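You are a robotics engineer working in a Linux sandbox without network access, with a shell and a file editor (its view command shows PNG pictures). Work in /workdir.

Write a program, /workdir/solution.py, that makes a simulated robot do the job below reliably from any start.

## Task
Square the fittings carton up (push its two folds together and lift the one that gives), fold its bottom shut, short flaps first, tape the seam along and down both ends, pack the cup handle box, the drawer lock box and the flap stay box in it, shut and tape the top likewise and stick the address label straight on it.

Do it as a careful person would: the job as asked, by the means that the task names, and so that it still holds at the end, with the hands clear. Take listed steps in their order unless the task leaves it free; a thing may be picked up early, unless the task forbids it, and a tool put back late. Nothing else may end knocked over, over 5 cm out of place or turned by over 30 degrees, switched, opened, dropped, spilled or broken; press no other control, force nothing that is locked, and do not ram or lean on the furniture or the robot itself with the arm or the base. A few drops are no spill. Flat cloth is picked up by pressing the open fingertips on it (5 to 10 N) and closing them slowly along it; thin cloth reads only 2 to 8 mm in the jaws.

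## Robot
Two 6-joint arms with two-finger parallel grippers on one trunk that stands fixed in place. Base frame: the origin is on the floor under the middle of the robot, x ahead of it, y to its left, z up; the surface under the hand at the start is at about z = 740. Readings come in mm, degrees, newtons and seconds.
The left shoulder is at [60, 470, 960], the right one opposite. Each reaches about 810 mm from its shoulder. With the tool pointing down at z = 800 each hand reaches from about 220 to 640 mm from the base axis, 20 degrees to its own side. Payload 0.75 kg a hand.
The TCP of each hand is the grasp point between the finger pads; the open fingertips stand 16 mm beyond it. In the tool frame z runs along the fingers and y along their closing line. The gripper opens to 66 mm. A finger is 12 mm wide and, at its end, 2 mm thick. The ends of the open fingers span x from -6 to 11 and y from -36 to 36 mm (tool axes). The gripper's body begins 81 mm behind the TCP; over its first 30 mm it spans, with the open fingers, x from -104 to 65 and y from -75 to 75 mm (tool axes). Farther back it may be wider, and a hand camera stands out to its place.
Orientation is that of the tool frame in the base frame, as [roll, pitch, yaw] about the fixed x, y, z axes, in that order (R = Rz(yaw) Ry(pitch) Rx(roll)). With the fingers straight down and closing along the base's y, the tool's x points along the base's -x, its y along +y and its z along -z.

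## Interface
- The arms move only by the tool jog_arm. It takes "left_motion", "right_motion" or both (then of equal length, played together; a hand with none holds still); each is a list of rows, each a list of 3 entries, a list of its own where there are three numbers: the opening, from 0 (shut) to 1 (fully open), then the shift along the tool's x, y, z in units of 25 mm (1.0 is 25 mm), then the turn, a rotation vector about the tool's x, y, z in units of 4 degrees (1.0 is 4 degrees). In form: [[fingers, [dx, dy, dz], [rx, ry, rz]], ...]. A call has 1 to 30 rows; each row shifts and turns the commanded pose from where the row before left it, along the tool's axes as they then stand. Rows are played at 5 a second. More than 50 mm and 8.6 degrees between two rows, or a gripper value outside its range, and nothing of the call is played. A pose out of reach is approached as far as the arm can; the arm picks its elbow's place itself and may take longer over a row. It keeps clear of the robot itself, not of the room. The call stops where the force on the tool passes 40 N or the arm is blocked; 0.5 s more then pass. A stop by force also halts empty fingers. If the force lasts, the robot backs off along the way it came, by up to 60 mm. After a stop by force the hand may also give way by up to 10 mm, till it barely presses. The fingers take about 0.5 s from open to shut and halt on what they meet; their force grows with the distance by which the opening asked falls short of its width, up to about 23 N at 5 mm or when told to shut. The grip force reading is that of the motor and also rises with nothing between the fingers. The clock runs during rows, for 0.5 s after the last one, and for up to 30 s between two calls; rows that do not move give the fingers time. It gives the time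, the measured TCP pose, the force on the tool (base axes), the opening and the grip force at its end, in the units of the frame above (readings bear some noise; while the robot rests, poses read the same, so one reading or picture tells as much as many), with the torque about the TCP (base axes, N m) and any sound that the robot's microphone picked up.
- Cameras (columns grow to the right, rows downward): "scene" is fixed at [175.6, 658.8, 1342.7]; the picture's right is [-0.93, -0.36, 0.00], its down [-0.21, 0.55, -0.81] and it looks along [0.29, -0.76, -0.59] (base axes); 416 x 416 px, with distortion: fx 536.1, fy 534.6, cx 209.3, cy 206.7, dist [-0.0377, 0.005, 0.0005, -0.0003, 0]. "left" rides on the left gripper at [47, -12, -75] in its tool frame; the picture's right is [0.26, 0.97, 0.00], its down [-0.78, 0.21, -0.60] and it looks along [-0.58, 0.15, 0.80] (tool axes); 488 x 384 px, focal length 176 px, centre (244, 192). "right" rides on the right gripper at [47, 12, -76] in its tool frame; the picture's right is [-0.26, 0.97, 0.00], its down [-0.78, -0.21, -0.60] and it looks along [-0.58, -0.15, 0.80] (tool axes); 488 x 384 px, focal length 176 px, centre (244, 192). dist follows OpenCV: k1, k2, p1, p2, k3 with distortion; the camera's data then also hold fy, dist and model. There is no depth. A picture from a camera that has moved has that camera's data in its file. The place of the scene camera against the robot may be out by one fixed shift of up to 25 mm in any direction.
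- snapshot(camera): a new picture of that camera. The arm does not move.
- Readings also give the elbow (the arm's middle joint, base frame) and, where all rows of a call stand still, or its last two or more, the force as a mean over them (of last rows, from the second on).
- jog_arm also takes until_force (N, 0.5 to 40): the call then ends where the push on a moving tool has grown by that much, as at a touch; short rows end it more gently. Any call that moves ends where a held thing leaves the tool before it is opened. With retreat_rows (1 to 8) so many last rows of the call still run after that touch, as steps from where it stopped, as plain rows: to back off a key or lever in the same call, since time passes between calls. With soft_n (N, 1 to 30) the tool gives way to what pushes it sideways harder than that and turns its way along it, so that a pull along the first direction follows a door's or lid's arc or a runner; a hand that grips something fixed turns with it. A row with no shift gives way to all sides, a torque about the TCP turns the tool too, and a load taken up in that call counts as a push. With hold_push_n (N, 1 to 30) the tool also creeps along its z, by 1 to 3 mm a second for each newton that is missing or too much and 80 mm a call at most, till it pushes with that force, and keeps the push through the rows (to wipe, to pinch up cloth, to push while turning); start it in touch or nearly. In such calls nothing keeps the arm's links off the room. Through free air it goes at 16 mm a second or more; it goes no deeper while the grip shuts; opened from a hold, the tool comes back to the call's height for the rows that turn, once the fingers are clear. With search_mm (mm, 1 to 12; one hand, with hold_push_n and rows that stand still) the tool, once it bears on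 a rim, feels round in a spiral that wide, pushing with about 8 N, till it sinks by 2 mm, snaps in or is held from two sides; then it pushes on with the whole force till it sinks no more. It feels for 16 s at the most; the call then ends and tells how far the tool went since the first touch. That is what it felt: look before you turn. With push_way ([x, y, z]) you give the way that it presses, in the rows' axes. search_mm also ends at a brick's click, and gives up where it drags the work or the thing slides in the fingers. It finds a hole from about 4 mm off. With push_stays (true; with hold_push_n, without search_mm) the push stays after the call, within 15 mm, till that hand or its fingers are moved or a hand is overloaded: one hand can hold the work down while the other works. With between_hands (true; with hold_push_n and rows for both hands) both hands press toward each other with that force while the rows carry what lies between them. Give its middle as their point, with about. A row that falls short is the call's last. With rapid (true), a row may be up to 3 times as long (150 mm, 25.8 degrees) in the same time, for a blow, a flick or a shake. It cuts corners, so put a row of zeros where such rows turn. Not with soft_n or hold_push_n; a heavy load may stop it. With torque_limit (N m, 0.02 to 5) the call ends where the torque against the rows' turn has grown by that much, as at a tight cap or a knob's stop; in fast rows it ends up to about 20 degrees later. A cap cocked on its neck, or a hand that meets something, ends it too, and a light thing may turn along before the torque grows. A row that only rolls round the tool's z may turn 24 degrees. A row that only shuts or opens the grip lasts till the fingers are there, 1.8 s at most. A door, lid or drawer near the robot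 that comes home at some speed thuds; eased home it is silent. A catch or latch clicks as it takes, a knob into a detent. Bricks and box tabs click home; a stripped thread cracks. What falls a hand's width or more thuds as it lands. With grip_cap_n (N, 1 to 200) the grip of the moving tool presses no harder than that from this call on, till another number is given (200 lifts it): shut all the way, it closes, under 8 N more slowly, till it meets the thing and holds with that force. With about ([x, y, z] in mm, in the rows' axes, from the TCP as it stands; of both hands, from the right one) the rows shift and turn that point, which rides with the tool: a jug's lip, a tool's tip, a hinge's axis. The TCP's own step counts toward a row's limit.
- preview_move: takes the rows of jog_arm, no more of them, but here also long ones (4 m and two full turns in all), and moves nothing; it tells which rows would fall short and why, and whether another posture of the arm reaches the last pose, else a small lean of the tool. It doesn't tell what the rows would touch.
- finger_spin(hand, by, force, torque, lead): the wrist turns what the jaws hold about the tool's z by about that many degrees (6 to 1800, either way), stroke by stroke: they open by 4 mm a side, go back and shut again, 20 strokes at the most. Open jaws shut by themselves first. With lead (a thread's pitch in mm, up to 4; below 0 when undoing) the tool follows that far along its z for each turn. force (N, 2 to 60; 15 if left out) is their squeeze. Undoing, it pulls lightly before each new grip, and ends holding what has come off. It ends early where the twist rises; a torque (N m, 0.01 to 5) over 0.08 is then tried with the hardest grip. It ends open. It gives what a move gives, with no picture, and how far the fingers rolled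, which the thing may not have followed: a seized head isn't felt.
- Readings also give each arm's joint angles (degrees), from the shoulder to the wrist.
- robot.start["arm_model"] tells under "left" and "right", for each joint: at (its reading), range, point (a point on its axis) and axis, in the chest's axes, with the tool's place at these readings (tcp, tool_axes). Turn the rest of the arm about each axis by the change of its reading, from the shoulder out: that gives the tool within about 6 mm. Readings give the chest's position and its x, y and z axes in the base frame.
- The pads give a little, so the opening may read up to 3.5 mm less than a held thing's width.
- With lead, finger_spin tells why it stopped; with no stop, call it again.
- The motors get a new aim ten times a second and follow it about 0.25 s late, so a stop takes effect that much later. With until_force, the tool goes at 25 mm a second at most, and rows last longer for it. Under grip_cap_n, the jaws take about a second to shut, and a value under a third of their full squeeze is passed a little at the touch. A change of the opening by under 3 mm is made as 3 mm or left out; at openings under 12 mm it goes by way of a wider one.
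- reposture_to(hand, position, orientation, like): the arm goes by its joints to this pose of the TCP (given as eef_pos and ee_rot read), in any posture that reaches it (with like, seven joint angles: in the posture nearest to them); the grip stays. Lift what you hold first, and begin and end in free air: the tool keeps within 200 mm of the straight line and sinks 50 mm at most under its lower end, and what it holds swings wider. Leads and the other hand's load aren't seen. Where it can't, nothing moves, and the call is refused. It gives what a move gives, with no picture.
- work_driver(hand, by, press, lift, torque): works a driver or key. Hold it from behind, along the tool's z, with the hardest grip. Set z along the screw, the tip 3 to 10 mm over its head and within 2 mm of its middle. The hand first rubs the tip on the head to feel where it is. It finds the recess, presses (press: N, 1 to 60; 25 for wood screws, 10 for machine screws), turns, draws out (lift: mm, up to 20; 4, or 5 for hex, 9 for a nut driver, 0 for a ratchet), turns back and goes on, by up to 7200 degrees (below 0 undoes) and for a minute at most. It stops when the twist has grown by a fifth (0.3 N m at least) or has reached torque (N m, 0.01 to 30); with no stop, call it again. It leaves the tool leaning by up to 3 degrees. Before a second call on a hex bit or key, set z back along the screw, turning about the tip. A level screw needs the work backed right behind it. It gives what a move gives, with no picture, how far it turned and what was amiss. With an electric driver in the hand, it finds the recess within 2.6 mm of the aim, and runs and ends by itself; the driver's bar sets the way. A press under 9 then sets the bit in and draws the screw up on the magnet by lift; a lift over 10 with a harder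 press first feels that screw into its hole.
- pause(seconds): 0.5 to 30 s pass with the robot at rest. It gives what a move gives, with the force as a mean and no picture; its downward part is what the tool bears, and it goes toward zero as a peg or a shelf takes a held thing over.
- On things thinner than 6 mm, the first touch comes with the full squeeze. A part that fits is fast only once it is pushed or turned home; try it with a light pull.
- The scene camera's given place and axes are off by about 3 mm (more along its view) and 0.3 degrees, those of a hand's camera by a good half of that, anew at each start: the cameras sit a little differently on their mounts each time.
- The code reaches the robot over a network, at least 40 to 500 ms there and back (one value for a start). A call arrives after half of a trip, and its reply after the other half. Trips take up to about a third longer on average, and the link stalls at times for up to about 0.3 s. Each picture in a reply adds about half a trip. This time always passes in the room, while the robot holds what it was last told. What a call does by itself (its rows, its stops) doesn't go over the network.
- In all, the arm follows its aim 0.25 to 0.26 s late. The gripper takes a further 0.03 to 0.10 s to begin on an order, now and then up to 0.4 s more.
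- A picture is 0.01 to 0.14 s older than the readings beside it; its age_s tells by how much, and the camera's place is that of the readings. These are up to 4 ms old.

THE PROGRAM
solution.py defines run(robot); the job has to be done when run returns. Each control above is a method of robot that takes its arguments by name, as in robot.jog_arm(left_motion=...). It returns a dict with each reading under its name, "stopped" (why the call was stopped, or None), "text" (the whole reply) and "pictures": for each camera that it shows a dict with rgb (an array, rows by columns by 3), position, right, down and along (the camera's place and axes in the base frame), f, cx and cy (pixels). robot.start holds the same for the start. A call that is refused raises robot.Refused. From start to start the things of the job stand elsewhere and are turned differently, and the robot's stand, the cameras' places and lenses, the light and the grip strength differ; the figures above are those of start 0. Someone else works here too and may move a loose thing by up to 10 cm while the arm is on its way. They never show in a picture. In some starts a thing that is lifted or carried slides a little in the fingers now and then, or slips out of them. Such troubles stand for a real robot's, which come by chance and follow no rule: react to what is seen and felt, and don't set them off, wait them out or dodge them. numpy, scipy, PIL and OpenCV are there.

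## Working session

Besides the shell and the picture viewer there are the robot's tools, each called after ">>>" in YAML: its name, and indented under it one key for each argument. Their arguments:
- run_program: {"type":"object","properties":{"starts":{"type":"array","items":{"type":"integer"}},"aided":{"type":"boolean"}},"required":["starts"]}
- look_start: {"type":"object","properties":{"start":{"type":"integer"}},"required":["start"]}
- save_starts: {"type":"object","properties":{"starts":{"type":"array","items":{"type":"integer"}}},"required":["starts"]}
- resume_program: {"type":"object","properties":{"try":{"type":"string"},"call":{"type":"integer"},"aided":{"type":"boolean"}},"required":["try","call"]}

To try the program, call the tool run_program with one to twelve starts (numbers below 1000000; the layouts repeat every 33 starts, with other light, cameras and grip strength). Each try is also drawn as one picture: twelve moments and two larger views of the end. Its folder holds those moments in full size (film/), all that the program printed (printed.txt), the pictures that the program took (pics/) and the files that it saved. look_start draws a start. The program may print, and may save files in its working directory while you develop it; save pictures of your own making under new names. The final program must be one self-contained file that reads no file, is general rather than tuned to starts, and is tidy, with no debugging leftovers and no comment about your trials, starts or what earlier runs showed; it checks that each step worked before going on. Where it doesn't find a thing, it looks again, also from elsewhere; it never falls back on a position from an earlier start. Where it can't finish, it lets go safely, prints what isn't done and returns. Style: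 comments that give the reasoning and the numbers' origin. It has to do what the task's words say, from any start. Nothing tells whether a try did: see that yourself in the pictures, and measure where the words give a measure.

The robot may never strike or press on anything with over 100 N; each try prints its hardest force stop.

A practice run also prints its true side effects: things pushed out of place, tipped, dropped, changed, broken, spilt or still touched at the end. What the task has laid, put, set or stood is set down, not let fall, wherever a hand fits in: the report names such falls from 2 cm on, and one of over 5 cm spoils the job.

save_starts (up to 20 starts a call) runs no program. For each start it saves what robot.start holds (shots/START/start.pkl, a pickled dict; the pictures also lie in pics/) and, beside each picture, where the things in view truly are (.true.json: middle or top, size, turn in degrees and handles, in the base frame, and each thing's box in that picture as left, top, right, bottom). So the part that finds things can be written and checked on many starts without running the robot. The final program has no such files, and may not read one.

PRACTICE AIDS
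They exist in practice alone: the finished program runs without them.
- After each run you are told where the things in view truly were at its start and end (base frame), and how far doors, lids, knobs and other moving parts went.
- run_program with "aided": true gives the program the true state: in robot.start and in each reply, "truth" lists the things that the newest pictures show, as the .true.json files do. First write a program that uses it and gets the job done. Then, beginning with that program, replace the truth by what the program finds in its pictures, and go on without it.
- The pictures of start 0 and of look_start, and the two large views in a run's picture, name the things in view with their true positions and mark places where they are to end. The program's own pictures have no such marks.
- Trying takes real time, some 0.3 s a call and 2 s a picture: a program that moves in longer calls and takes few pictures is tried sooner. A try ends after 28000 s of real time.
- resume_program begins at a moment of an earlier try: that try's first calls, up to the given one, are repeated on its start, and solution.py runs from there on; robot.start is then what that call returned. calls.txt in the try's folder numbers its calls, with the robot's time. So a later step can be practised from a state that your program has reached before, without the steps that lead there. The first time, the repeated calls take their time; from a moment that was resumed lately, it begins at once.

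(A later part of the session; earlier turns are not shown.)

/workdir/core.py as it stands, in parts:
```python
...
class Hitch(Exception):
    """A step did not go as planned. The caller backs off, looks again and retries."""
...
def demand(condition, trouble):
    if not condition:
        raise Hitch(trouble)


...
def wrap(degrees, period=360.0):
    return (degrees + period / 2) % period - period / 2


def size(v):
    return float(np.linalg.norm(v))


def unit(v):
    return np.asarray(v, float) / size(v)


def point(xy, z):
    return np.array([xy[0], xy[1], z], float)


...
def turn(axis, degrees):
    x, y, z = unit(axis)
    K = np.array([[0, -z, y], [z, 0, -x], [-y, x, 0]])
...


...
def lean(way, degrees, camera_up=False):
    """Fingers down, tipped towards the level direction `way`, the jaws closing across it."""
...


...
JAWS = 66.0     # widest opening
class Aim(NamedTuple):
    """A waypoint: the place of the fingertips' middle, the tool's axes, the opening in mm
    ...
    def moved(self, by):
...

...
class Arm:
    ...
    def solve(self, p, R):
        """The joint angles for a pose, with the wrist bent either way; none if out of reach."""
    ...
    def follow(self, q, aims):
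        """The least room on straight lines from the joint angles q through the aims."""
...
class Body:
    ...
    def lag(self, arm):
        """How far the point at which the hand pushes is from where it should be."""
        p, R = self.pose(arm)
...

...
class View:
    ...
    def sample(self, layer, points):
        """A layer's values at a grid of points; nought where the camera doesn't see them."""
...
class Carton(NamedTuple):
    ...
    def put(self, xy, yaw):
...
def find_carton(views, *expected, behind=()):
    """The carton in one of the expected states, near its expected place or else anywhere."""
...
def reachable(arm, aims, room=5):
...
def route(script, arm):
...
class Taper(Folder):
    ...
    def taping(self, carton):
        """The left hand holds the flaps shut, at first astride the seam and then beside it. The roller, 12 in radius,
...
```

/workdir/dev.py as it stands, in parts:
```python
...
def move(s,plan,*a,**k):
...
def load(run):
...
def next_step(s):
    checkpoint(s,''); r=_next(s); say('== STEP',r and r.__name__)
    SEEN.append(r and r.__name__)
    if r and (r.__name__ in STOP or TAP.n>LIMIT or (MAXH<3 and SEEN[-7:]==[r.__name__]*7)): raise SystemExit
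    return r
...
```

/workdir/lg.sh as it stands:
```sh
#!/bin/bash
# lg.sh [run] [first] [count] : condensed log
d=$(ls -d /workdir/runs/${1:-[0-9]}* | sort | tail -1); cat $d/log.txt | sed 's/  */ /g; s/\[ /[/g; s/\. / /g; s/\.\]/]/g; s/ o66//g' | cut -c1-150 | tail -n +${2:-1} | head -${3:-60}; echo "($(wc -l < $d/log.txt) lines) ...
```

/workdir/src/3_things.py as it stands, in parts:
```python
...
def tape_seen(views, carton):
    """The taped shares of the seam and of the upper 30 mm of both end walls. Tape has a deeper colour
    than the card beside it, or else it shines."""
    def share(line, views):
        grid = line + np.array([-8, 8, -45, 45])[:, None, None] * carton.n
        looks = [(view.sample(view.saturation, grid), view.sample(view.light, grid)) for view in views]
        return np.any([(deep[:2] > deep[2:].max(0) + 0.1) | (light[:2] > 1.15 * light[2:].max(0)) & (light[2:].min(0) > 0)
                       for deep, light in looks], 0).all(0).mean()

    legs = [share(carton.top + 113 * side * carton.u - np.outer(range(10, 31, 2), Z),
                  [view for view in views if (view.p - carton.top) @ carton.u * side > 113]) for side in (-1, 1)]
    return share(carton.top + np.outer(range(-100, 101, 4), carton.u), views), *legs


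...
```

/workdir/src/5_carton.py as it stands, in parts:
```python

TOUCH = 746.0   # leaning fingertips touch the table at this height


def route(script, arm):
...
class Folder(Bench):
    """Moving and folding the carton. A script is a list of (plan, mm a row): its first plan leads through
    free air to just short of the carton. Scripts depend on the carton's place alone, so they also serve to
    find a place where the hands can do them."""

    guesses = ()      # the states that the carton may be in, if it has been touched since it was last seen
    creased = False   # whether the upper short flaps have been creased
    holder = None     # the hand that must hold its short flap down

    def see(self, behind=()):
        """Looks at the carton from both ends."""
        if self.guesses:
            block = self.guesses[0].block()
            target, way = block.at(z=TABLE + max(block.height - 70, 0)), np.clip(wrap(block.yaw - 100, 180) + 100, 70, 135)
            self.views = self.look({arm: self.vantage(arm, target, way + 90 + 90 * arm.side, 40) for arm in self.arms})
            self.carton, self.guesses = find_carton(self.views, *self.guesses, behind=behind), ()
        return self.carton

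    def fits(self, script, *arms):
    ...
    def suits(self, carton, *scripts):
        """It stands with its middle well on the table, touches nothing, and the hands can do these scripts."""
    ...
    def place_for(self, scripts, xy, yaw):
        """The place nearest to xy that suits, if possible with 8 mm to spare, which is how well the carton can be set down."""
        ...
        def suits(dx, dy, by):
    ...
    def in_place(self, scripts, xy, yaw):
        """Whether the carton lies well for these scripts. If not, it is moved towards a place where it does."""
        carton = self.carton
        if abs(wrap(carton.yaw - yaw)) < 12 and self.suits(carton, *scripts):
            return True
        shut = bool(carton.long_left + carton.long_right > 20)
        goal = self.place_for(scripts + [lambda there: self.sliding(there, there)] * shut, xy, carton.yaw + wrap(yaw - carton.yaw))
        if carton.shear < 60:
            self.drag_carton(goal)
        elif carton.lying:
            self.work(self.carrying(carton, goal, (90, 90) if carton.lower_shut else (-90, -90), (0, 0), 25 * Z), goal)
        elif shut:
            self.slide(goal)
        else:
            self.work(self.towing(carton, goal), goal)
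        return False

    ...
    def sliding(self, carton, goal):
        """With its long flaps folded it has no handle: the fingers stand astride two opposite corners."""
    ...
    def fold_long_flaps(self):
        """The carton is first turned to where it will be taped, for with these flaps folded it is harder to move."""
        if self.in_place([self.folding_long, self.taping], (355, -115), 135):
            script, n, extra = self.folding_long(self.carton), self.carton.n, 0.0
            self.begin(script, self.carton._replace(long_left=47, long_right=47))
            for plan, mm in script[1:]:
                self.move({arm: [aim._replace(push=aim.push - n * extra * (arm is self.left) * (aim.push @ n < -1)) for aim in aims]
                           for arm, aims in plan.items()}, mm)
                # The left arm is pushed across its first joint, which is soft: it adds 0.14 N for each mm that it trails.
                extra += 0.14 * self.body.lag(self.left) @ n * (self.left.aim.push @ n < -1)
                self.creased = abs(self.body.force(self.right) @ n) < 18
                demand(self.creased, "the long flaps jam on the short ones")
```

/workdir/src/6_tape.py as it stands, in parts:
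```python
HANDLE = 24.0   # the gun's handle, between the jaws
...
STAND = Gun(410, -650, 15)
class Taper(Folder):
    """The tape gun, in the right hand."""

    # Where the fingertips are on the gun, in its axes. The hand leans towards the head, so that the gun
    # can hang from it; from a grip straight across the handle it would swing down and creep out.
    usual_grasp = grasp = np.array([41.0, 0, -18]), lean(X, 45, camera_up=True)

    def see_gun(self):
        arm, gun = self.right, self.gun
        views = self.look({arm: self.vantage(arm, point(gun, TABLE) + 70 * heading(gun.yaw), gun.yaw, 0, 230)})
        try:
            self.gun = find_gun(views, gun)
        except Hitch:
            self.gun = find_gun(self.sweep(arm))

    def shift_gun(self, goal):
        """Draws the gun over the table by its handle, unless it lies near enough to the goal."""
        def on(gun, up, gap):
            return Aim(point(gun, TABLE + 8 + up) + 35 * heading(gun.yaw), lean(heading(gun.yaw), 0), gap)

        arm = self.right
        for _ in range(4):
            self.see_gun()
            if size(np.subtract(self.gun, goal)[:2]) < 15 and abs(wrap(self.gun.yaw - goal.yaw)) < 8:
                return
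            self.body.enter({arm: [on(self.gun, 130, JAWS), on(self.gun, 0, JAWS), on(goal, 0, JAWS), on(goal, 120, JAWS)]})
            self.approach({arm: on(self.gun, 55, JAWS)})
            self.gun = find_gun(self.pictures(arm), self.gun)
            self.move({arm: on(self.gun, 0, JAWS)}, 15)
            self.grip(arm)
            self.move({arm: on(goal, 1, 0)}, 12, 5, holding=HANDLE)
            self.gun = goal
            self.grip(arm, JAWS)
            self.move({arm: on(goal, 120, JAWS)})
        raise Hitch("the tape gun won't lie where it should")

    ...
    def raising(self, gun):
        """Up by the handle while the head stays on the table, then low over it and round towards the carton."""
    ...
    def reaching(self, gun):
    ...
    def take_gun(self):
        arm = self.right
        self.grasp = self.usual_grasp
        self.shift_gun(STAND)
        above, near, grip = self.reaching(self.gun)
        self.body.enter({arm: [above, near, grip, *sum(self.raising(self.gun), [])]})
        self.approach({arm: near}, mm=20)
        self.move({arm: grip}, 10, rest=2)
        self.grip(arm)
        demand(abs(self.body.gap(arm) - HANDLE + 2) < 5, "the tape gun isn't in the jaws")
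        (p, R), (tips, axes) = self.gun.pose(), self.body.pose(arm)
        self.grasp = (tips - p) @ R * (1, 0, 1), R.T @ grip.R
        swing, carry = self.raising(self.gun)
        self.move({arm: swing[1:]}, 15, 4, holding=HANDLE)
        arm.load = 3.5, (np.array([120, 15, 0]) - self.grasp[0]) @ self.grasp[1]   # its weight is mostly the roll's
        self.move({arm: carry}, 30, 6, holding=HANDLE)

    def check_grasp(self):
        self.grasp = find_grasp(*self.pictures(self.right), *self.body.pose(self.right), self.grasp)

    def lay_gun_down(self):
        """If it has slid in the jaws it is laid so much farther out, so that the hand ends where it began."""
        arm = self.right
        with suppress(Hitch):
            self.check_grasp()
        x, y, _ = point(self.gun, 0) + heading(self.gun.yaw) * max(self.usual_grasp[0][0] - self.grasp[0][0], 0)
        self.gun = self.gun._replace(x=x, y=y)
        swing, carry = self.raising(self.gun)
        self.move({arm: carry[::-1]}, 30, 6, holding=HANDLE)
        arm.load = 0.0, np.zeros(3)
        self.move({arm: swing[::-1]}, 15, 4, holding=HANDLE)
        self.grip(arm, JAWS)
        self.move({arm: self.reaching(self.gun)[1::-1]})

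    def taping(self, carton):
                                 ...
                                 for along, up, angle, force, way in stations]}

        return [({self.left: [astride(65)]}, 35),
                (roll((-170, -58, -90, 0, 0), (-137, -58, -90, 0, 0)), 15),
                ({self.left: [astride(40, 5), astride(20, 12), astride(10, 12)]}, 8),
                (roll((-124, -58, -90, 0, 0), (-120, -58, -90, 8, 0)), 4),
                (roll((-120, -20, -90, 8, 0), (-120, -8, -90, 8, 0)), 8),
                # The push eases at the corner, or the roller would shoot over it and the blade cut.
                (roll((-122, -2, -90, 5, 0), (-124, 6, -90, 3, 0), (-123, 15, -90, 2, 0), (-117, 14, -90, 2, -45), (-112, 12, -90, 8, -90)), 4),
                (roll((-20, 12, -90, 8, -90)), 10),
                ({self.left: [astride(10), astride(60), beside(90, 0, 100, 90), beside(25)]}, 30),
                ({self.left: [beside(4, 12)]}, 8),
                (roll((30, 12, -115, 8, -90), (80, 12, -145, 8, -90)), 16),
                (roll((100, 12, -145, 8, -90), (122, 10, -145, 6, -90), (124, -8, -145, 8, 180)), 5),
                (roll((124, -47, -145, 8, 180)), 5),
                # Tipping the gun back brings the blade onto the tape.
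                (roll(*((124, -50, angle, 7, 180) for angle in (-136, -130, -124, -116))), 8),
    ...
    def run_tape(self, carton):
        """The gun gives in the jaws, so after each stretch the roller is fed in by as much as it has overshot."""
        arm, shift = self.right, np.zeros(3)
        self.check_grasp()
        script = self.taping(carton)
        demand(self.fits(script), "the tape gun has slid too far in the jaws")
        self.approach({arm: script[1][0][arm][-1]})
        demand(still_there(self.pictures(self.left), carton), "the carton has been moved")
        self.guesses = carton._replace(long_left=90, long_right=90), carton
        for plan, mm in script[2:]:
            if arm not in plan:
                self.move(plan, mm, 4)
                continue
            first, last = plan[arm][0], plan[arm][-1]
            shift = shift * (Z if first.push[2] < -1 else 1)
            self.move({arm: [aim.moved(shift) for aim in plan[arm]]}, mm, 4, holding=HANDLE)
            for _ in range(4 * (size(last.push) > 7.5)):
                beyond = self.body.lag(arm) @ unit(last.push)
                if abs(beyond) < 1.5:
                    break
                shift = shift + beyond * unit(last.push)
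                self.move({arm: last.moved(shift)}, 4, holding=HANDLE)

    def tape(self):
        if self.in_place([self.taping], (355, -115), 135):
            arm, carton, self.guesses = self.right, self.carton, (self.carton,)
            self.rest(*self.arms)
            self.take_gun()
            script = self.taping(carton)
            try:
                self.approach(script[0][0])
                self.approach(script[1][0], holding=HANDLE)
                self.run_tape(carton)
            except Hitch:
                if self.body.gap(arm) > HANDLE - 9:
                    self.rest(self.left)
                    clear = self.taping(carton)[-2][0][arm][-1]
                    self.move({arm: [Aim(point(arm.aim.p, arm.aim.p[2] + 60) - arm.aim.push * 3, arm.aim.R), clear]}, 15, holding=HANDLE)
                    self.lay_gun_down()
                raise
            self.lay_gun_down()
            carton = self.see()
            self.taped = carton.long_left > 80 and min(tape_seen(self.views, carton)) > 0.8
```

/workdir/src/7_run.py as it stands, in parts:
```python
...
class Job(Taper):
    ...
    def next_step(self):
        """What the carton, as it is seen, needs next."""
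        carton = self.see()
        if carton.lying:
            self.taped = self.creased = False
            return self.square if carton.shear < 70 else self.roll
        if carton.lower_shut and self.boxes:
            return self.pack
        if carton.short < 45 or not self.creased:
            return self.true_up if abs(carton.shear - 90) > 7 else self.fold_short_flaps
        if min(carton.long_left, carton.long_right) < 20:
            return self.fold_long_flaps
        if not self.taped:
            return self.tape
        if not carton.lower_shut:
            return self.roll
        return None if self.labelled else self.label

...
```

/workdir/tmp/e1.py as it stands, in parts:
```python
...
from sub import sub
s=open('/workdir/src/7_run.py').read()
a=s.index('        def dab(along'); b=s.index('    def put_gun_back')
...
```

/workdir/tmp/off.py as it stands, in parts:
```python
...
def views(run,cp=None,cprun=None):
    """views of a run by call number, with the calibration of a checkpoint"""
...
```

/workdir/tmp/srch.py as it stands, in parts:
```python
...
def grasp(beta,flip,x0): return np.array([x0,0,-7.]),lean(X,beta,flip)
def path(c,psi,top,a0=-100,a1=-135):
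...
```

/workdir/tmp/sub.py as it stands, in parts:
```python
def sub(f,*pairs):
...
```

View /workdir/tmp/a.png

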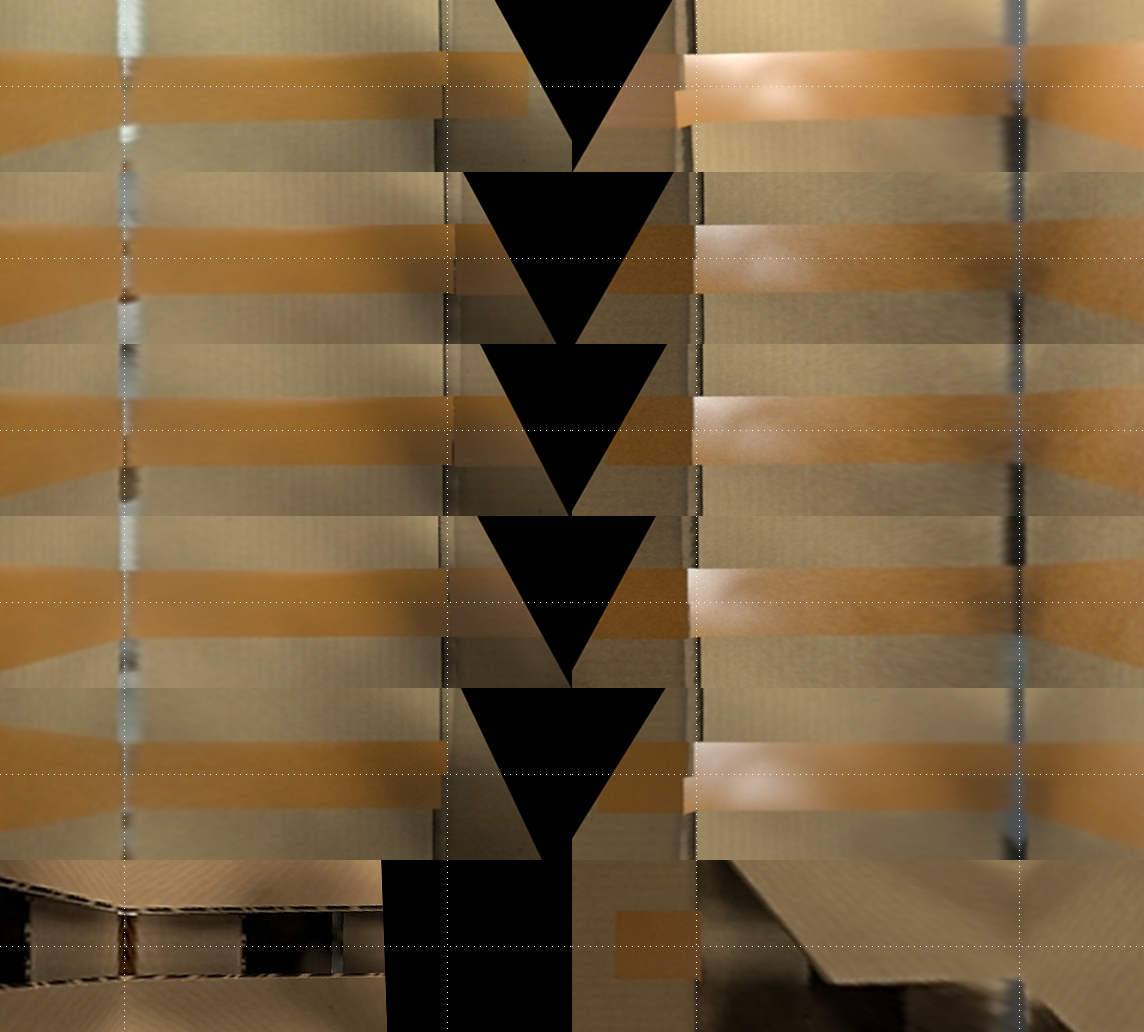

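```bash
cd /workdir; sed -n 1,200p src/2_sight.py | grep -n "class View" ; sed -n '/^COLOURS/,/^def calibrate/p;/class View/,/^def /p' src/2_sight.py | head -90
```

```text
10:class View:
class View:
    """A picture from a hand's camera, with the camera's true place."""

    def __init__(self, picture, arm, body):
        self.rgb, self.arm, self.readings = np.asarray(picture["rgb"]), arm, body.joints(arm)
        U, _, V = np.linalg.svd(np.column_stack([picture["right"], picture["down"], picture["along"]]))
        self.p, self.R = self.given = np.array(picture["position"], float), U @ V
        self.f, self.centre = picture["f"], np.array([picture["cx"], picture["cy"]]) - 0.5
        # The hand's own fingers, wedges that widen from the tips, hide a part of the picture.
        (p, R), half = body.read(arm), body.gap(arm) / 2
        wedge = np.array([(x, half + y, z) for back, front, thick, z in ((-4, 9, 3, 17), (-11, 30, 30, -55), (-10, 20, 60, -80))
                          for x in (back, front) for y in (0, thick)])
        self.clear = grown(self.outline([p + wedge * (1, side, 1) @ R.T for side in (1, -1)]), 2) == 0
        self.p, self.R = self.seat(arm.offset, arm.mount)
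        # Table and walls are nearly white and fill most of the picture: they give the colour cast.
        lit = self.rgb[::3, ::3].reshape(-1, 3).astype(np.float32)
        casts = np.log(lit[(lit.max(1) < 250) & (lit.min(1) > 70)])
        casts -= casts.mean(1, keepdims=True)
        for reach in (0.12, 0.06, 0.04):
            near = casts[np.abs(casts - arm.cast).max(1) < reach]
            if len(near) > 1500:
                arm.cast = np.median(near, 0)
        balanced = cv2.GaussianBlur(self.rgb / np.exp(arm.cast) / 255, (0, 0), 0.6).astype(np.float32)
        self.hue, saturation, value = cv2.split(cv2.cvtColor(balanced, cv2.COLOR_RGB2HSV))
        self.light = value / np.percentile(value, 85)
        self.saturation = saturation * self.light / (self.light + 0.08)   # the dark is too noisy to have a colour

    def seat(self, offset, mount):
        p, R = corrected(self.arm, self.readings, offset, *self.given)
        return p + R @ mount[:3], R @ rotation(mount[3:])

    def rays(self, pixels):
        """Lines of sight in the camera's axes."""
        return np.column_stack([(pixels - self.centre) / self.f, np.ones(len(pixels))])

    def pixels(self, points):
        seen = (points - self.p) @ self.R
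        return seen[..., :2] / np.maximum(seen[..., 2:], 4) * self.f + self.centre

    def sample(self, layer, points):
        """A layer's values at a grid of points; nought where the camera doesn't see them."""
        return cv2.remap((layer * self.clear).astype(np.float32), self.pixels(points).astype(np.float32), None, cv2.INTER_LINEAR)

    def outline(self, parts, covers=()):
        """The pixels that show one of these convex parts and none of the covers."""
        canvas = np.zeros(self.rgb.shape[:2], np.uint8)
        for value, bodies in ((1, parts), (0, covers)):
            for corners in bodies:
                cv2.fillConvexPoly(canvas, cv2.convexHull((self.pixels(corners) * 16).astype(np.int32)), value, shift=4)
        return canvas

    def tint(self, name):
        """From -1 to 1: whether a pixel has this colour."""
        hue, tolerance, edge = TINTS[name]
        fitting = np.clip(2 - 1.5 * np.abs(wrap(self.hue - hue)) / tolerance, 0, 1)
        return np.clip((self.saturation * fitting - edge) / 0.08, -1, 1)

    def evidence(self, *names, filled=False, behind=()):
        """What each pixel says for or against a thing of these colours being there. The bare table
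        speaks against it; dark or otherwise coloured things hardly do, for they may stand in front."""
        votes, clear = np.max([self.tint(name) for name in names], 0), self.clear & (grown(self.outline(behind), 3) == 0)
        if filled:   # a box is a coloured frame round white print
            solid = np.zeros(votes.shape, np.uint8)
            for contour in cv2.findContours(grown((votes > 0) & clear, 2), cv2.RETR_EXTERNAL, cv2.CHAIN_APPROX_SIMPLE)[0]:
                cv2.fillConvexPoly(solid, cv2.convexHull(contour), 1)
            votes[grown(1 - solid, 3) == 0] = 1
        bare = (self.light > 0.42) & (self.saturation < 0.3)
        return (np.where((votes < 0) & ~bare, 0.15 * votes, votes) * clear).astype(np.float32)

    def darkness(self):
        votes = np.clip((0.5 - cv2.medianBlur(self.light, 5)) / 0.15, -1, 1)
        return (np.where(self.saturation < 0.3, votes, -0.15) * self.clear).astype(np.float32)


def level_grid(xs, ys, z):
```

```bash
cd /workdir/tmp; cat > tp3.py <<'E'
import sys; sys.path.insert(0,'/workdir/tmp')
from off import *
for a in sys.argv[1:]:
    run,cp=a.split(':'); cp=int(cp); job,V=views(run,cp)
    ns=[n for n in sorted(V) if n>cp][:2] if job.guesses else [n for n in sorted(V) if n<=cp][-2:]
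    vs=[V[n] for n in ns]; c=find_carton(vs,*job.guesses) if job.guesses else job.carton
    out=[]
    for side in (-1,1,0):
        line=c.top+113*side*c.u-np.outer(range(10,31,2),Z) if side else c.top+np.outer(range(-100,101,4),c.u)
        grid=line+np.array([-8,8,-45,45])[:,None,None]*c.n
        for v in vs:
            if side and (v.p-c.top)@c.u*side<113: continue
            L=np.log(cv2.blur(v.rgb.astype(np.float32),(3,3))+4)
            f=[v.sample(x,grid) for x in (L[...,0]-L[...,1],L[...,1]-L[...,2],L[...,1])]
            d=[x[:2].min(0)-x[2:].max(0) for x in f]
            out.append('%d: '%side+' '.join('%.2f/%.2f'%(np.percentile(x,10),np.median(x)) for x in d[:2]))
    print(a,' | '.join(out))
E
python3 tp3.py 081_start134:253 081_start135:263 081_start135:337 081_start135:586 081_start136:307 081_start133:290 081_start133:366 081_start133:443 079:567 2>&1 | grep -v "^ "
```

```text
081_start134:253 -1: 0.06/0.11 0.02/0.04 | 1: 0.15/0.15 0.20/0.21 | 0: 0.18/0.18 0.30/0.36 | 0: -0.00/0.12 -0.15/0.14
081_start135:263 -1: 0.18/0.19 0.45/0.49 | 1: 0.13/0.14 0.10/0.11 | 0: 0.19/0.20 0.34/0.40 | 0: 0.01/0.13 -0.14/0.19
081_start135:337 -1: 0.18/0.20 0.40/0.44 | 1: 0.12/0.13 0.07/0.09 | 0: 0.18/0.19 0.32/0.40 | 0: 0.03/0.14 -0.10/0.20
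081_start135:586 -1: 0.20/0.21 0.50/0.53 | 1: 0.08/0.09 -0.03/-0.02 | 0: 0.19/0.20 0.30/0.39 | 0: 0.03/0.17 -0.10/0.25
081_start136:307 -1: 0.19/0.20 0.43/0.47 | 1: -0.03/-0.02 -0.09/-0.07 | 0: 0.19/0.19 0.33/0.40 | 0: -0.02/0.14 -0.18/0.17
081_start133:290 -1: 0.17/0.18 0.26/0.27 | 1: 0.00/0.00 0.00/0.00 | 0: -0.25/-0.02 -0.37/-0.04 | 0: -0.11/-0.09 -0.19/-0.09
081_start133:366 -1: 0.16/0.16 0.24/0.25 | 1: 0.00/0.00 0.00/0.00 | 0: -0.19/-0.03 -0.34/-0.03 | 0: -0.12/-0.08 -0.17/-0.08
081_start133:443 -1: 0.17/0.18 0.30/0.33 | 1: 0.00/0.00 0.00/0.00 | 0: -0.20/-0.03 -0.33/-0.05 | 0: -0.11/-0.08 -0.17/-0.12
079:567 -1: 0.02/0.12 -0.08/0.08 | 1: 0.19/0.19 0.42/0.45 | 0: 0.17/0.19 0.26/0.36 | 0: 0.04/0.15 -0.08/0.21
```

```bash
cd /workdir; n=$(grep -n "CP 253" runs/081_start134/log.txt | head -1 | cut -d: -f1); ./lg.sh 081_start134 $n 28 | cut -c1-125; for r in 134 135 136; do grep "find_carton" runs/081_start$r/log.txt | tail -4 | cut -c1-110| sed 's/  */ /g'; done
```

```text
== CP 253 t470
#254 t475 l [269 -33 1022] e[-2 0 -1] F[-1 2 0] | r [435 -205 1022] e[1 1 -2] F[-4 -2 -1]
 find_carton [357.2 -121.4 134.1 94.7 88 90 90 0 0 ] agree 0.97 in[365 -124 911] -45 backB=90 backW=92 frontB=90 leftB=95 lef
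== STEP tape
#257 t479 l [337 16 986] e[-2 1 2] F[-2 2 -2] o30 | r [377 -259 986] e[-1 0 -2] F[3 0 0] o30
#258 t481 l [337 16 856] e[0 0 1] F[0 0 1] o30 | r [377 -259 856] e[1 -1 -1] F[0 0 2] o30
 still_there 1.0 agree 0.97 [5.1 -2.4 2.1]
#261 t483 l [340 -6 856] e[4 6 0] F[-4 11 3] o31 | r [374 -237 856] e[6 -12 -1] F[-1 -8 1] o30
#262 t485 l [336 -24 856] e[9 9 0] F[-3 9 3] o31 | r [374 -254 856] e[4 -10 -3] F[3 -4 0] o30
#263 t486 l [333 -2 856] e[-1 1 0] F[2 -2 -1] o30 | r [377 -276 856] e[-2 -2 -3] F[2 1 -2] o30
#264 t488 l [333 -2 986] e[-3 3 1] F[0 -1 -2] o30 | r [377 -276 986] e[-2 0 1] F[1 0 -1] o30
== CP 264 t488
#265 t490 l [270 -54 1022] e[-2 3 0] F[-1 4 -2] | r [440 -224 1022] e[-2 0 0] F[-4 -1 -1]
 find_carton [355 -136.4 129.3 94.7 88 90 90 0 0 ] agree 0.95 in[361 -138 911] -50 backB=90 backW=92 frontB=90 leftB=95 leftW
== STEP tape
#268 t494 l [346 2 986] e[0 4 2] F[-2 2 1] o30 | r [364 -275 986] e[-2 -1 -1] F[4 0 0] o30
#269 t496 l [346 2 856] e[0 3 1] F[1 0 1] o30 | r [364 -275 856] e[1 -2 -1] F[0 -1 1] o30
 still_there 1.0 agree 0.97 [4.3 -0.9 2.4]
#272 t498 l [348 -20 856] e[6 5 0] F[-4 10 2] o31 | r [362 -253 856] e[6 -13 0] F[-2 -8 1] o30
#273 t500 l [336 -24 856] e[10 8 -2] F[2 3 0] o31 | r [374 -254 856] e[7 -11 1] F[-1 -7 0] o30
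#274 t501 l [333 -2 856] e[-1 -1 1] F[3 -3 -2] o30 | r [377 -276 856] e[0 2 2] F[0 0 -1] o30
#275 t503 l [333 -2 986] e[-1 -3 0] F[0 0 -2] o30 | r [377 -276 986] e[-1 1 1] F[0 0 -2] o30
== CP 275 t503
#276 t505 l [270 -54 1022] e[-1 -1 2] F[-1 2 -1] | r [440 -224 1022] e[-3 3 1] F[-4 -1 -1]
 find_carton [353.4 -136.3 130.9 94.7 88 90 90 0 0 ] agree 0.95 in[360 -138 911] -48 backB=90 backW=92 frontB=90 leftB=94 lef
== STEP tape
#279 t509 l [341 2 986] e[-1 0 -1] F[-2 3 1] o30 | r [366 -275 986] e[-4 1 1] F[4 2 -1] o30
#280 t511 l [341 2 856] e[2 -1 2] F[0 0 1] o30 | r [366 -275 856] e[-1 0 2] F[1 0 1] o30
(830 lines)
 find_carton [ 355.7 -136.9 130.9 94.7 88. 90. 90. 0. 0. ] agree 0.96 in[ 361 -137 911] 
 find_carton [ 355.3 -136.5 131.9 94.7 88. 90. 90. 0. 0. ] agree 0.96 in[ 361 -137 911] 
 find_carton [ 354.1 -136.5 131.6 94.7 88. 90. 90. 0. 0. ] agree 0.96 in[ 359 -137 911] 
 find_carton [ 355.7 -136.7 132.1 94.7 88. 90. 90. 0. 0. ] agree 0.96 in[ 361 -137 911] 
 find_carton [ 358.8 -131. 131.9 90. 88. 86.3 86.5 0. 1. ] agree 0.97 in[ 356 -130 748] 
 find_carton [ 359.9 -131.2 131.7 90. 88. 86.3 86.5 0. 1. ] agree 0.97 in[ 357 -130 748] 
 find_carton [ 359.2 -130.8 131.8 90. 88. 86.3 86.5 0. 1. ] agree 0.97 in[ 356 -130 748] 
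 find_carton [ 359.6 -132.3 132.5 90. 88. 86.3 86.5 0. 1. ] agree 0.97 in[ 357 -131 748] 
 find_carton [ 337.4 -145.3 138.9 94.6 88. 90. 90. 0. 0. ] agree 0.95 in[ 334 -147 911] 
 find_carton [ 337.4 -146.3 140.3 94.6 88. 90. 90. 0. 0. ] agree 0.95 in[ 334 -148 911] 
 find_carton [ 338.4 -146.4 140. 94.6 88. 90. 90. 0. 0. ] agree 0.95 in[ 335 -148 911] 
 find_carton [ 337.4 -145.4 140.2 94.6 88. 90. 90. 0. 0. ] agree 0.95 in[ 334 -147 911] 
```

```bash
cd /workdir/tmp; cat > reg.py <<'E'
import sys; sys.path.insert(0,'/workdir/tmp')
from off import *
job=pickle.load(open('/workdir/runs/081_start134/cp/199.pkl','rb')); c=job.carton
for yaw,piv in ((135,0),(135,-8),(127,0),(143,0)):
    job.grasp=job.usual_grasp[0],turn(Y,piv)@job.usual_grasp[1]
    print('yaw',yaw,'pivot',piv)
    for x in range(420,290,-20):
        row=[]
        for y in range(-40,-220,-20):
            s=job.taping(c.put((x,y),yaw)); r=[]
            for arm in job.arms:
                aims=route(s,arm); r.append(max([arm.follow(q,aims[1:]) for q in arm.solve(*aims[0][:2])]+[-99]))
            row.append('%3d/%-3d'%tuple(np.clip(r,-9,99)))
        print(x,' '.join(row))
E
python3 reg.py
```

```text
yaw 135 pivot 0
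420  17/-9   19/-9   21/-1   18/16   12/27   -1/34   -9/36   -9/37   -9/37 
400  18/-9   19/-9   20/-2   21/16   19/27   13/34    0/35   -9/36   -9/38 
380  17/-9   18/-9   19/-9   20/15   21/26   19/32   13/34    0/35   -9/37 
360  16/-9   17/-9   18/-9   18/13   19/25   21/31   19/33   13/34   -9/36 
340  16/-9   16/-9   16/-9   17/11   18/24   20/31   21/32   19/33   11/35 
320  14/-9   15/-9   15/-9   16/8    17/22   18/30   19/31   21/32   18/33 
300  13/-9   14/-9   15/-9   15/4    16/19   17/28   18/29   19/30   21/31 
yaw 135 pivot -8
420  17/-9   19/-9   21/-9   18/-9   12/7    -1/20   -9/22   -9/24   -9/25 
400  18/-9   19/-9   20/-9   21/-9   19/7    13/21    0/30   -9/31   -9/32 
380  17/-9   18/-9   19/-9   20/-9   21/6    19/20   13/30    0/31   -9/32 
360  16/-9   17/-9   18/-9   18/-9   19/4    21/19   19/27   13/29   -9/30 
340  16/-9   16/-9   16/-9   17/-9   18/1    20/17   21/25   19/27   11/28 
320  14/-9   15/-9   15/-9   16/-9   17/-9   18/15   19/23   21/24   18/25 
300  13/-9   14/-9   15/-9   15/-9   16/-9   17/12   18/21   19/22   21/23 
yaw 127 pivot 0
420  14/-9   15/-9    6/-9   -9/-9   -9/-9   -9/9    -9/22   -9/32   -9/33 
400  14/-9   15/-9   17/-9    9/-9   -9/-9   -9/9    -9/23   -9/31   -9/32 
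380  13/-9   15/-9   17/-9   18/-9   11/-9   -9/9    -9/22   -9/30   -9/32 
360  13/-9   15/-9   17/-9   19/-9   19/-9   12/8    -9/22   -9/30   -9/31 
340  14/-9   15/-9   17/-9   19/-9   21/-9   19/6    11/21   -9/28   -9/30 
320  14/-9   16/-9   17/-9   19/-9   20/-9   21/4    18/19   10/26   -9/27 
300  15/-9   16/-9   17/-9   18/-9   19/-9   20/0    21/17   18/24    7/25 
yaw 143 pivot 0
420  17/-1   18/6    19/11   20/15   21/18   19/21   14/23    0/24   -9/25 
400  16/10   16/18   17/22   18/25   19/27   20/29   19/31   13/32   -1/33 
380  15/8    16/21   16/29   17/32   18/34   19/36   20/37   19/37   12/37 
360  14/5    14/20   15/30   15/35   16/35   18/37   19/38   20/37   15/37 
340  13/1    13/18   14/28   14/33   15/34   17/35   18/37   19/38   18/38 
320  12/-9   12/15   13/26   13/32   14/33   15/34   16/36   17/38   19/38 
300  11/-9   11/11   12/23   13/31   13/32   14/33   15/35   16/35   18/35 
```

```bash
cd /workdir; n=$(grep -n "CP 256" runs/081_start136/log.txt | head -1 | cut -d: -f1); ./lg.sh 081_start136 $((n-16)) 62 | cut -c1-135
```

```text
#241 t409 l [370 -67 1010] e[-1 0 1] F[0 -1 -2] o0
#242 t413 l [310 330 1000] e[-4 1 -2] F[2 -2 0]
#243 t417 r [501 -252 1167] e[-1 -1 -3] F[-3 -1 -6] o22
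 find_grasp [32.8 0 -11.6] [0 -2.2 -0 ] agree 0.96 handle [492 -260 1197] true [480.0, -270.0, 1199.0] -128.0 88
#246 t427 r [489 -624 968] e[-1 -2 -3] F[-5 1 -6] o22
#247 t432 r [448 -636 757] e[-4 -1 -4] F[0 0 0] o22
#248 t433 r [448 -636 757] e[-5 -2 -4] F[1 0 1]
#249 t435 r [482 -627 867] e[-3 0 -2] F[-1 1 -1]
== HITCH Hitch("the right hand can't reach [673 -417 1150]")
#250 t436 l [305 333 998] e[-4 2 -1] F[2 -1 0]
#251 t438 l [305 333 1063] e[-3 2 -1] F[0 0 -1]
#252 t440 l [310 330 1000] e[-4 3 -1] F[0 0 2]
#253 t441 r [479 -627 865] e[5 -3 5] F[0 0 -2]
#254 t443 r [463 -632 927] e[6 -1 9] F[0 0 -2]
#255 t444 r [463 -632 1010] e[5 0 9] F[0 0 -2]
#256 t450 r [310 -450 1000] e[6 1 5] F[2 0 0]
== CP 256 t450
#257 t455 l [264 -34 1022] e[1 3 -2] F[0 3 0] | r [433 -203 1022] e[4 1 0] F[-4 -1 -2]
 find_carton [342.9 -110.6 135.8 94.6 88 90 90 0 0 ] agree 0.97 in[340 -112 911] -45 backB=90 backT=2 backW=92 frontB=90 leftB=90 leftW
== STEP tape
#260 t460 l [310 330 1000] e[-4 2 0] F[2 -1 1] | r [310 -450 1000] e[6 2 5] F[2 0 1]
#261 t462 r [503 -621 970] e[6 1 8] F[-4 1 -2]
 find_gun [408.2 -648.6 17.2 1 ] agree 0.94 true [399.0, -652.0, 769.0] 16.0 0
#264 t467 r [447 -637 786] e[-4 2 -6] F[0 -1 1]
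#265 t468 r [447 -637 786] e[-4 2 -6] F[1 0 1]
#266 t470 r [447 -637 751] e[0 -1 2] F[-2 1 1]
#267 t471 r [447 -637 751] e[1 -2 2] F[-2 1 1] o22
 STOP stopped in row 7 (right hand): the held thing left the tool; the commanded pose is now the measured one
#268 t473 r [463 -629 828] e[0 0 0] F[0 0 -2] o0
== HITCH Hitch('the thing has left the fingers')
#269 t475 l [305 333 1000] e[-4 2 -2] F[2 -1 1]
#270 t477 l [305 333 1065] e[-4 2 -1] F[0 -1 -1]
#271 t478 l [310 330 1000] e[-3 2 -1] F[-1 -1 1]
#272 t479 r [463 -629 828] e[2 2 2] F[0 1 -1] o25
#273 t481 r [443 -636 888] e[4 2 7] F[0 1 -2] o25
#274 t483 r [443 -636 1010] e[1 4 8] F[0 0 -2] o25
#275 t488 r [310 -450 1000] e[-2 3 4] F[3 0 0]
== CP 275 t488
#276 t493 l [258 -26 1022] e[-2 4 -2] F[0 3 0] | r [427 -195 1022] e[-1 1 2] F[-4 -2 -2]
 find_carton [343.3 -110.5 136 94.6 88 90 90 0 0 ] agree 0.97 in[340 -112 911] -45 backB=90 backT=2 backW=92 frontB=90 leftB=90 leftW=8
== STEP tape
#279 t499 l [310 330 1000] e[-5 3 -2] F[1 -1 0] | r [310 -450 1000] e[-1 4 3] F[2 1 0]
#280 t501 r [494 -622 970] e[2 3 6] F[-4 0 -1]
 find_gun [409.6 -655.1 16.6 1 ] agree 0.95 true [399.0, -659.0, 769.0] 16.0 0
#283 t506 r [449 -643 786] e[-3 4 -4] F[0 0 1]
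#284 t506 r [449 -643 786] e[-4 4 -4] F[0 0 1]
#285 t508 r [449 -643 751] e[0 -2 -1] F[-2 1 2]
#286 t510 r [449 -643 751] e[0 -2 -1] F[-2 2 2] o22
#287 t514 r [499 -628 928] e[-1 2 -7] F[-5 1 -4] o22
#289 t522 r [469 -432 995] e[-3 1 -2] F[-3 0 -4] o22
#290 t525 l [286 -55 985] e[0 5 -3] F[-1 3 0]
#291 t527 r [502 -238 1057] e[-2 0 -1] F[-4 -2 -6] o22
#292 t529 r [478 -215 1057] e[-4 1 -2] F[4 1 -2] o22
 find_grasp [-0.7 0 -9.1] [0 -17.3 -0 ] agree 0.91 handle [471 -219 1052] true [461.0, -227.0, 1049.0] 54.0 103
#294 t530 l [286 -55 1010] e[-3 0 0] F[1 -1 -1]
#295 t533 l [310 330 1000] e[0 0 2] F[3 0 0]
#296 t536 r [495 -245 1207] e[2 2 1] F[-4 -1 -8] o22
 find_grasp [-0.7 0 -9.1] [0 -15.7 -0 ] agree 0.92 handle [490 -250 1207] true [479.0, -259.0, 1205.0] -155.0 86
#299 t545 r [508 -626 998] e[0 -2 0] F[-4 2 -5] o22
 STOP stopped in row 23 (right hand): the force on the tool passed its limit at 51 N (the readings are from after th
#300 t551 r [448 -652 774] e[0 0 0] F[0 0 0] o22
== HITCH Hitch('stopped in row 23 (right hand): the force on the tool passed its limit at 51 N (the readings are from after the stop); 
(874 lines)
```

```bash
cd /workdir; cat tmp/sub.py; python3 - <<'E'
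import sys; sys.path.insert(0,'/workdir/tmp')
from sub import sub
sub('/workdir/src/6_tape.py',
('''        """If it has slid in the jaws it is laid so much farther out, so that the hand ends where it began."""
''','''        """If it has slid in the jaws it is laid so much farther out, so that the hand ends where it began. The hand
        leans no more than it did then, or its housing would meet the table: that turns the gun back in the jaws."""
'''),
('''        swing, carry = self.raising(self.gun)
        self.move({arm: carry[::-1]}, 30, 6, holding=HANDLE)
        arm.load = 0.0, np.zeros(3)
        self.move({arm: swing[::-1]}, 15, 4, holding=HANDLE)
        self.grip(arm, JAWS)
        self.move({arm: self.reaching(self.gun)[1::-1]})
''','''        swing, carry = self.raising(self.gun)
        self.grasp = np.maximum(self.grasp[0], (-np.inf, 0, self.usual_grasp[0][2])), self.usual_grasp[1]
        above, near, grip = self.reaching(self.gun)
        self.grasp = self.usual_grasp
        swing = [Aim(point(aim.p, max(aim.p[2], grip.p[2])), grip.R if aim.R[2, 2] > grip.R[2, 2] else aim.R) for aim in swing]
        self.move({arm: carry[::-1]}, 30, 6, holding=HANDLE)
        arm.load = 0.0, np.zeros(3)
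        self.move({arm: swing[::-1]}, 15, 4, holding=HANDLE)
        self.grip(arm, JAWS)
        self.move({arm: [near, above]})
'''),
('''(-123, 15, -90, 2, 0), (-117, 14, -90, 2, -45), (-112, 12, -90, 8, -90)), 4),''','''(-123, 17, -90, 2, 0), (-115, 16, -90, 2, -45), (-110, 12, -90, 8, -90)), 4),'''),
('''        """The gun gives in the jaws, so after each stretch the roller is fed in by as much as it has overshot."""
        arm, shift = self.right, np.zeros(3)
        self.check_grasp()
        script = self.taping(carton)
        demand(self.fits(script), "the tape gun has slid too far in the jaws")
''','''        arm, shift = self.right, np.zeros(3)
        self.check_grasp()
        script = self.taping(carton)
        demand(self.grasp[0][0] > 15 and reachable(arm, route(script, arm), 0), "the tape gun has slid too far in the jaws")
'''),
('''        for plan, mm in script[2:]:
            if arm not in plan:
                self.move(plan, mm, 4)
                continue
            first, last = plan[arm][0], plan[arm][-1]
            shift = shift * (Z if first.push[2] < -1 else 1)
            self.move({arm: [aim.moved(shift) for aim in plan[arm]]}, mm, 4, holding=HANDLE)
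            for _ in range(4 * (size(last.push) > 7.5)):
                beyond = self.body.lag(arm) @ unit(last.push)
                if abs(beyond) < 1.5:
                    break
                shift = shift + beyond * unit(last.push)
                self.move({arm: last.moved(shift)}, 4, holding=HANDLE)
''','''        self.strips += 1
        for plan, mm in script[2:]:
            if arm not in plan:
                self.move(plan, mm, 4)
                continue
            if plan[arm][0].push[2] < -1:   # the gun that leans at 35 degrees falls back by 0.7 of what it gives upwards
                shift = Z * shift[2] + carton.u * 0.7 * max(-shift[2], 0)
            shift = self.roll_along(plan[arm], mm, shift)

    def roll_along(self, aims, mm, shift):
        """One stretch. The gun pries the jaws apart as it is pressed, so the roller is then fed in by as much as the
        hand has overshot. A hand that is held back at a corner takes it again, wider. Gives the shift from here on."""
        arm, first, last = self.right, aims[0].push, aims[-1].push
        for _ in range(4):
            self.move({arm: [aim.moved(shift) for aim in aims]}, mm, 4, holding=HANDLE)
            if size(np.cross(first, last)) < 1 or self.body.lag(arm) @ unit(first) > -8:
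                break
            shift = shift - 8 * unit(last)
        else:
            raise Hitch("the roller won't go round the corner")
        for _ in range(4 * (size(last) > 7.5)):
            beyond = self.body.lag(arm) @ unit(last)
            if abs(beyond) < 1.5:
                break
            shift = shift + beyond * unit(last)
            demand(shift @ unit(last) < 32, "the roller has lost the carton")
            self.move({arm: aims[-1].moved(shift)}, 4, holding=HANDLE)
        return shift
'''),
('''        if self.in_place([self.taping], (355, -115), 135):
''','''        self.grasp = self.usual_grasp
        if self.in_place([self.taping], *TAPING_PLACE):
'''),
('''            self.lay_gun_down()
            carton = self.see()
            self.taped = carton.long_left > 80 and min(tape_seen(self.views, carton)) > 0.8
''','''            self.lay_gun_down()

    def is_taped(self):
        """After three strips it is enough that the flaps stay shut."""
        return self.carton.long_left > 80 and (self.strips >= 3 or min(tape_seen(self.views, self.carton)) > 0.8)
'''),
('''        arm = self.right
        self.grasp = self.usual_grasp
        self.shift_gun(STAND)
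''','''        arm = self.right
        self.shift_gun(STAND)
'''),
('''    usual_grasp = grasp = np.array([41.0, 0, -18]), lean(X, 45, camera_up=True)
''','''    usual_grasp = grasp = np.array([41.0, 0, -18]), lean(X, 45, camera_up=True)
    strips = 0   # how many have been begun on this end of the carton
'''))
sub('/workdir/src/5_carton.py',
('''TOUCH = 746.0   # leaning fingertips touch the table at this height
''','''TOUCH = 746.0   # leaning fingertips touch the table at this height
TAPING_PLACE = (355, -132), 140   # in the middle of the places where the wrists have room for the whole strip
'''),
('''[self.folding_long, self.taping], (355, -115), 135):''','''[self.folding_long, self.taping], *TAPING_PLACE):'''),
('''    holder = None     # the hand that must hold its short flap down
''','''    holder = None     # the hand that must hold its short flap down
    shifts = 0        # how often it has been moved for the step in hand
'''),
('''        if abs(wrap(carton.yaw - yaw)) < 12 and self.suits(carton, *scripts):
            return True
        shut = bool(carton.long_left + carton.long_right > 20)
        goal = self.place_for(scripts + [lambda there: self.sliding(there, there)] * shut, xy, carton.yaw + wrap(yaw - carton.yaw))
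        if carton.shear < 60:''','''        shifts, self.shifts = self.shifts, 0
        if abs(wrap(carton.yaw - yaw)) < 12 and self.suits(carton, *scripts):
            return True
        shut = bool(carton.long_left + carton.long_right > 20)
        goal = self.place_for(scripts + [lambda there: self.sliding(there, there)] * shut, xy, carton.yaw + wrap(yaw - carton.yaw))
        if size(np.subtract(goal, carton)[:3] * (1, 1, 2)) < 4 * shifts:   # it comes no nearer than this
            return True
        self.shifts = shifts + 1
        if carton.shear < 60:'''))
sub('/workdir/src/7_run.py',
('''            self.taped = self.creased = False
''','''            self.taped, self.creased, self.strips = False, False, 0
'''),
('''        if not self.taped:
            return self.tape
''','''        self.taped = self.taped or self.is_taped()
        if not self.taped:
            return self.tape
'''))
sub('/workdir/src/3_things.py',
('''Tape has a deeper colour
    than the card beside it, or else it shines."""''','''Tape is redder than
    the card beside it, by 6 to 20 percent, or else it shines."""'''),
('''        looks = [(view.sample(view.saturation, grid), view.sample(view.light, grid)) for view in views]
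        return np.any([(deep[:2] > deep[2:].max(0) + 0.1) | (light[:2] > 1.15 * light[2:].max(0)) & (light[2:].min(0) > 0)
                       for deep, light in looks], 0).all(0).mean()
''','''        looks = [(view.sample((rgb[..., 0] + 4) / (rgb[..., 1] + 4), grid), view.sample(view.light, grid))
                 for view in views for rgb in [cv2.blur(view.rgb.astype(np.float32), (3, 3))]]
        return np.any([((red[:2] > 1.04 * red[2:].max(0)) | (light[:2] > 1.15 * light[2:].max(0))) & (light[2:].min(0) > 0)
                       for red, light in looks], 0).all(0).mean()
'''))
E
sed -i 's/(MAXH<3 and SEEN\[-7:\]==\[r.__name__\]\*7)/SEEN[-(7 if MAXH<3 else 12):]==[r.__name__]*(7 if MAXH<3 else 12)/' dev.py
./build.sh; cd tmp; python3 tp2.py 081_start134:253 081_start135:263 081_start135:337 081_start135:586 081_start136:307 081_start133:290 079:567 2>&1 | grep -v "^ "; cd ..; python3 dry2.py 30 | tail -5
```

```text
def sub(f,*pairs):
    f='/workdir/'+f; s=open(f).read()
    for a,b in pairs:
        assert s.count(a)==1,(f,a,s.count(a)); s=s.replace(a,b)
    open(f,'w').write(s)
081_start134:253 [255, 256] [ 357. -121.  134.] [1.  0.5 1. ]
081_start135:263 [265, 266] [ 347. -123.  134.] [1. 1. 1.]
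081_start135:337 [336, 337] [ 359. -152.  133.] [1.  1.  0.9]
081_start135:586 [585, 586] [ 354. -122.  135.] [1. 1. 0.]
081_start136:307 [309, 310] [ 339. -107.  137.] [1. 1. 0.]
081_start133:290 [292, 293] [311. -61. 149.] [0.1 1.  0. ]
079:567 [566, 567] [ 354. -113.  135.] [1. 1. 1.]
30 ok {'t': 939, 'calls': 343, 'pics': 119, 'rep': 10} cpu 9
   !! prepare: right hits gun  @[ 375. -584.  748.]Traceback (most recent call last):
  File "<stdin>", line 3, in <module>
  File "/workdir/tmp/sub.py", line 2, in sub
    f='/workdir/'+f; s=open(f).read()
                       ~~~~^^^
FileNotFoundError: [Errno 2] No such file or directory: '/workdir//workdir/src/6_tape.py'
```

```bash
cd /workdir; sed -i "s#f='/workdir/'+f;#f=f if f[0]=='/' else '/workdir/'+f;#" tmp/sub.py; d=$(ls -dt /tmp/bash_jobs.*/* | head -3); for x in $d; do ls $x; done
```

```text
pid
stderr
stdout
waiter
```

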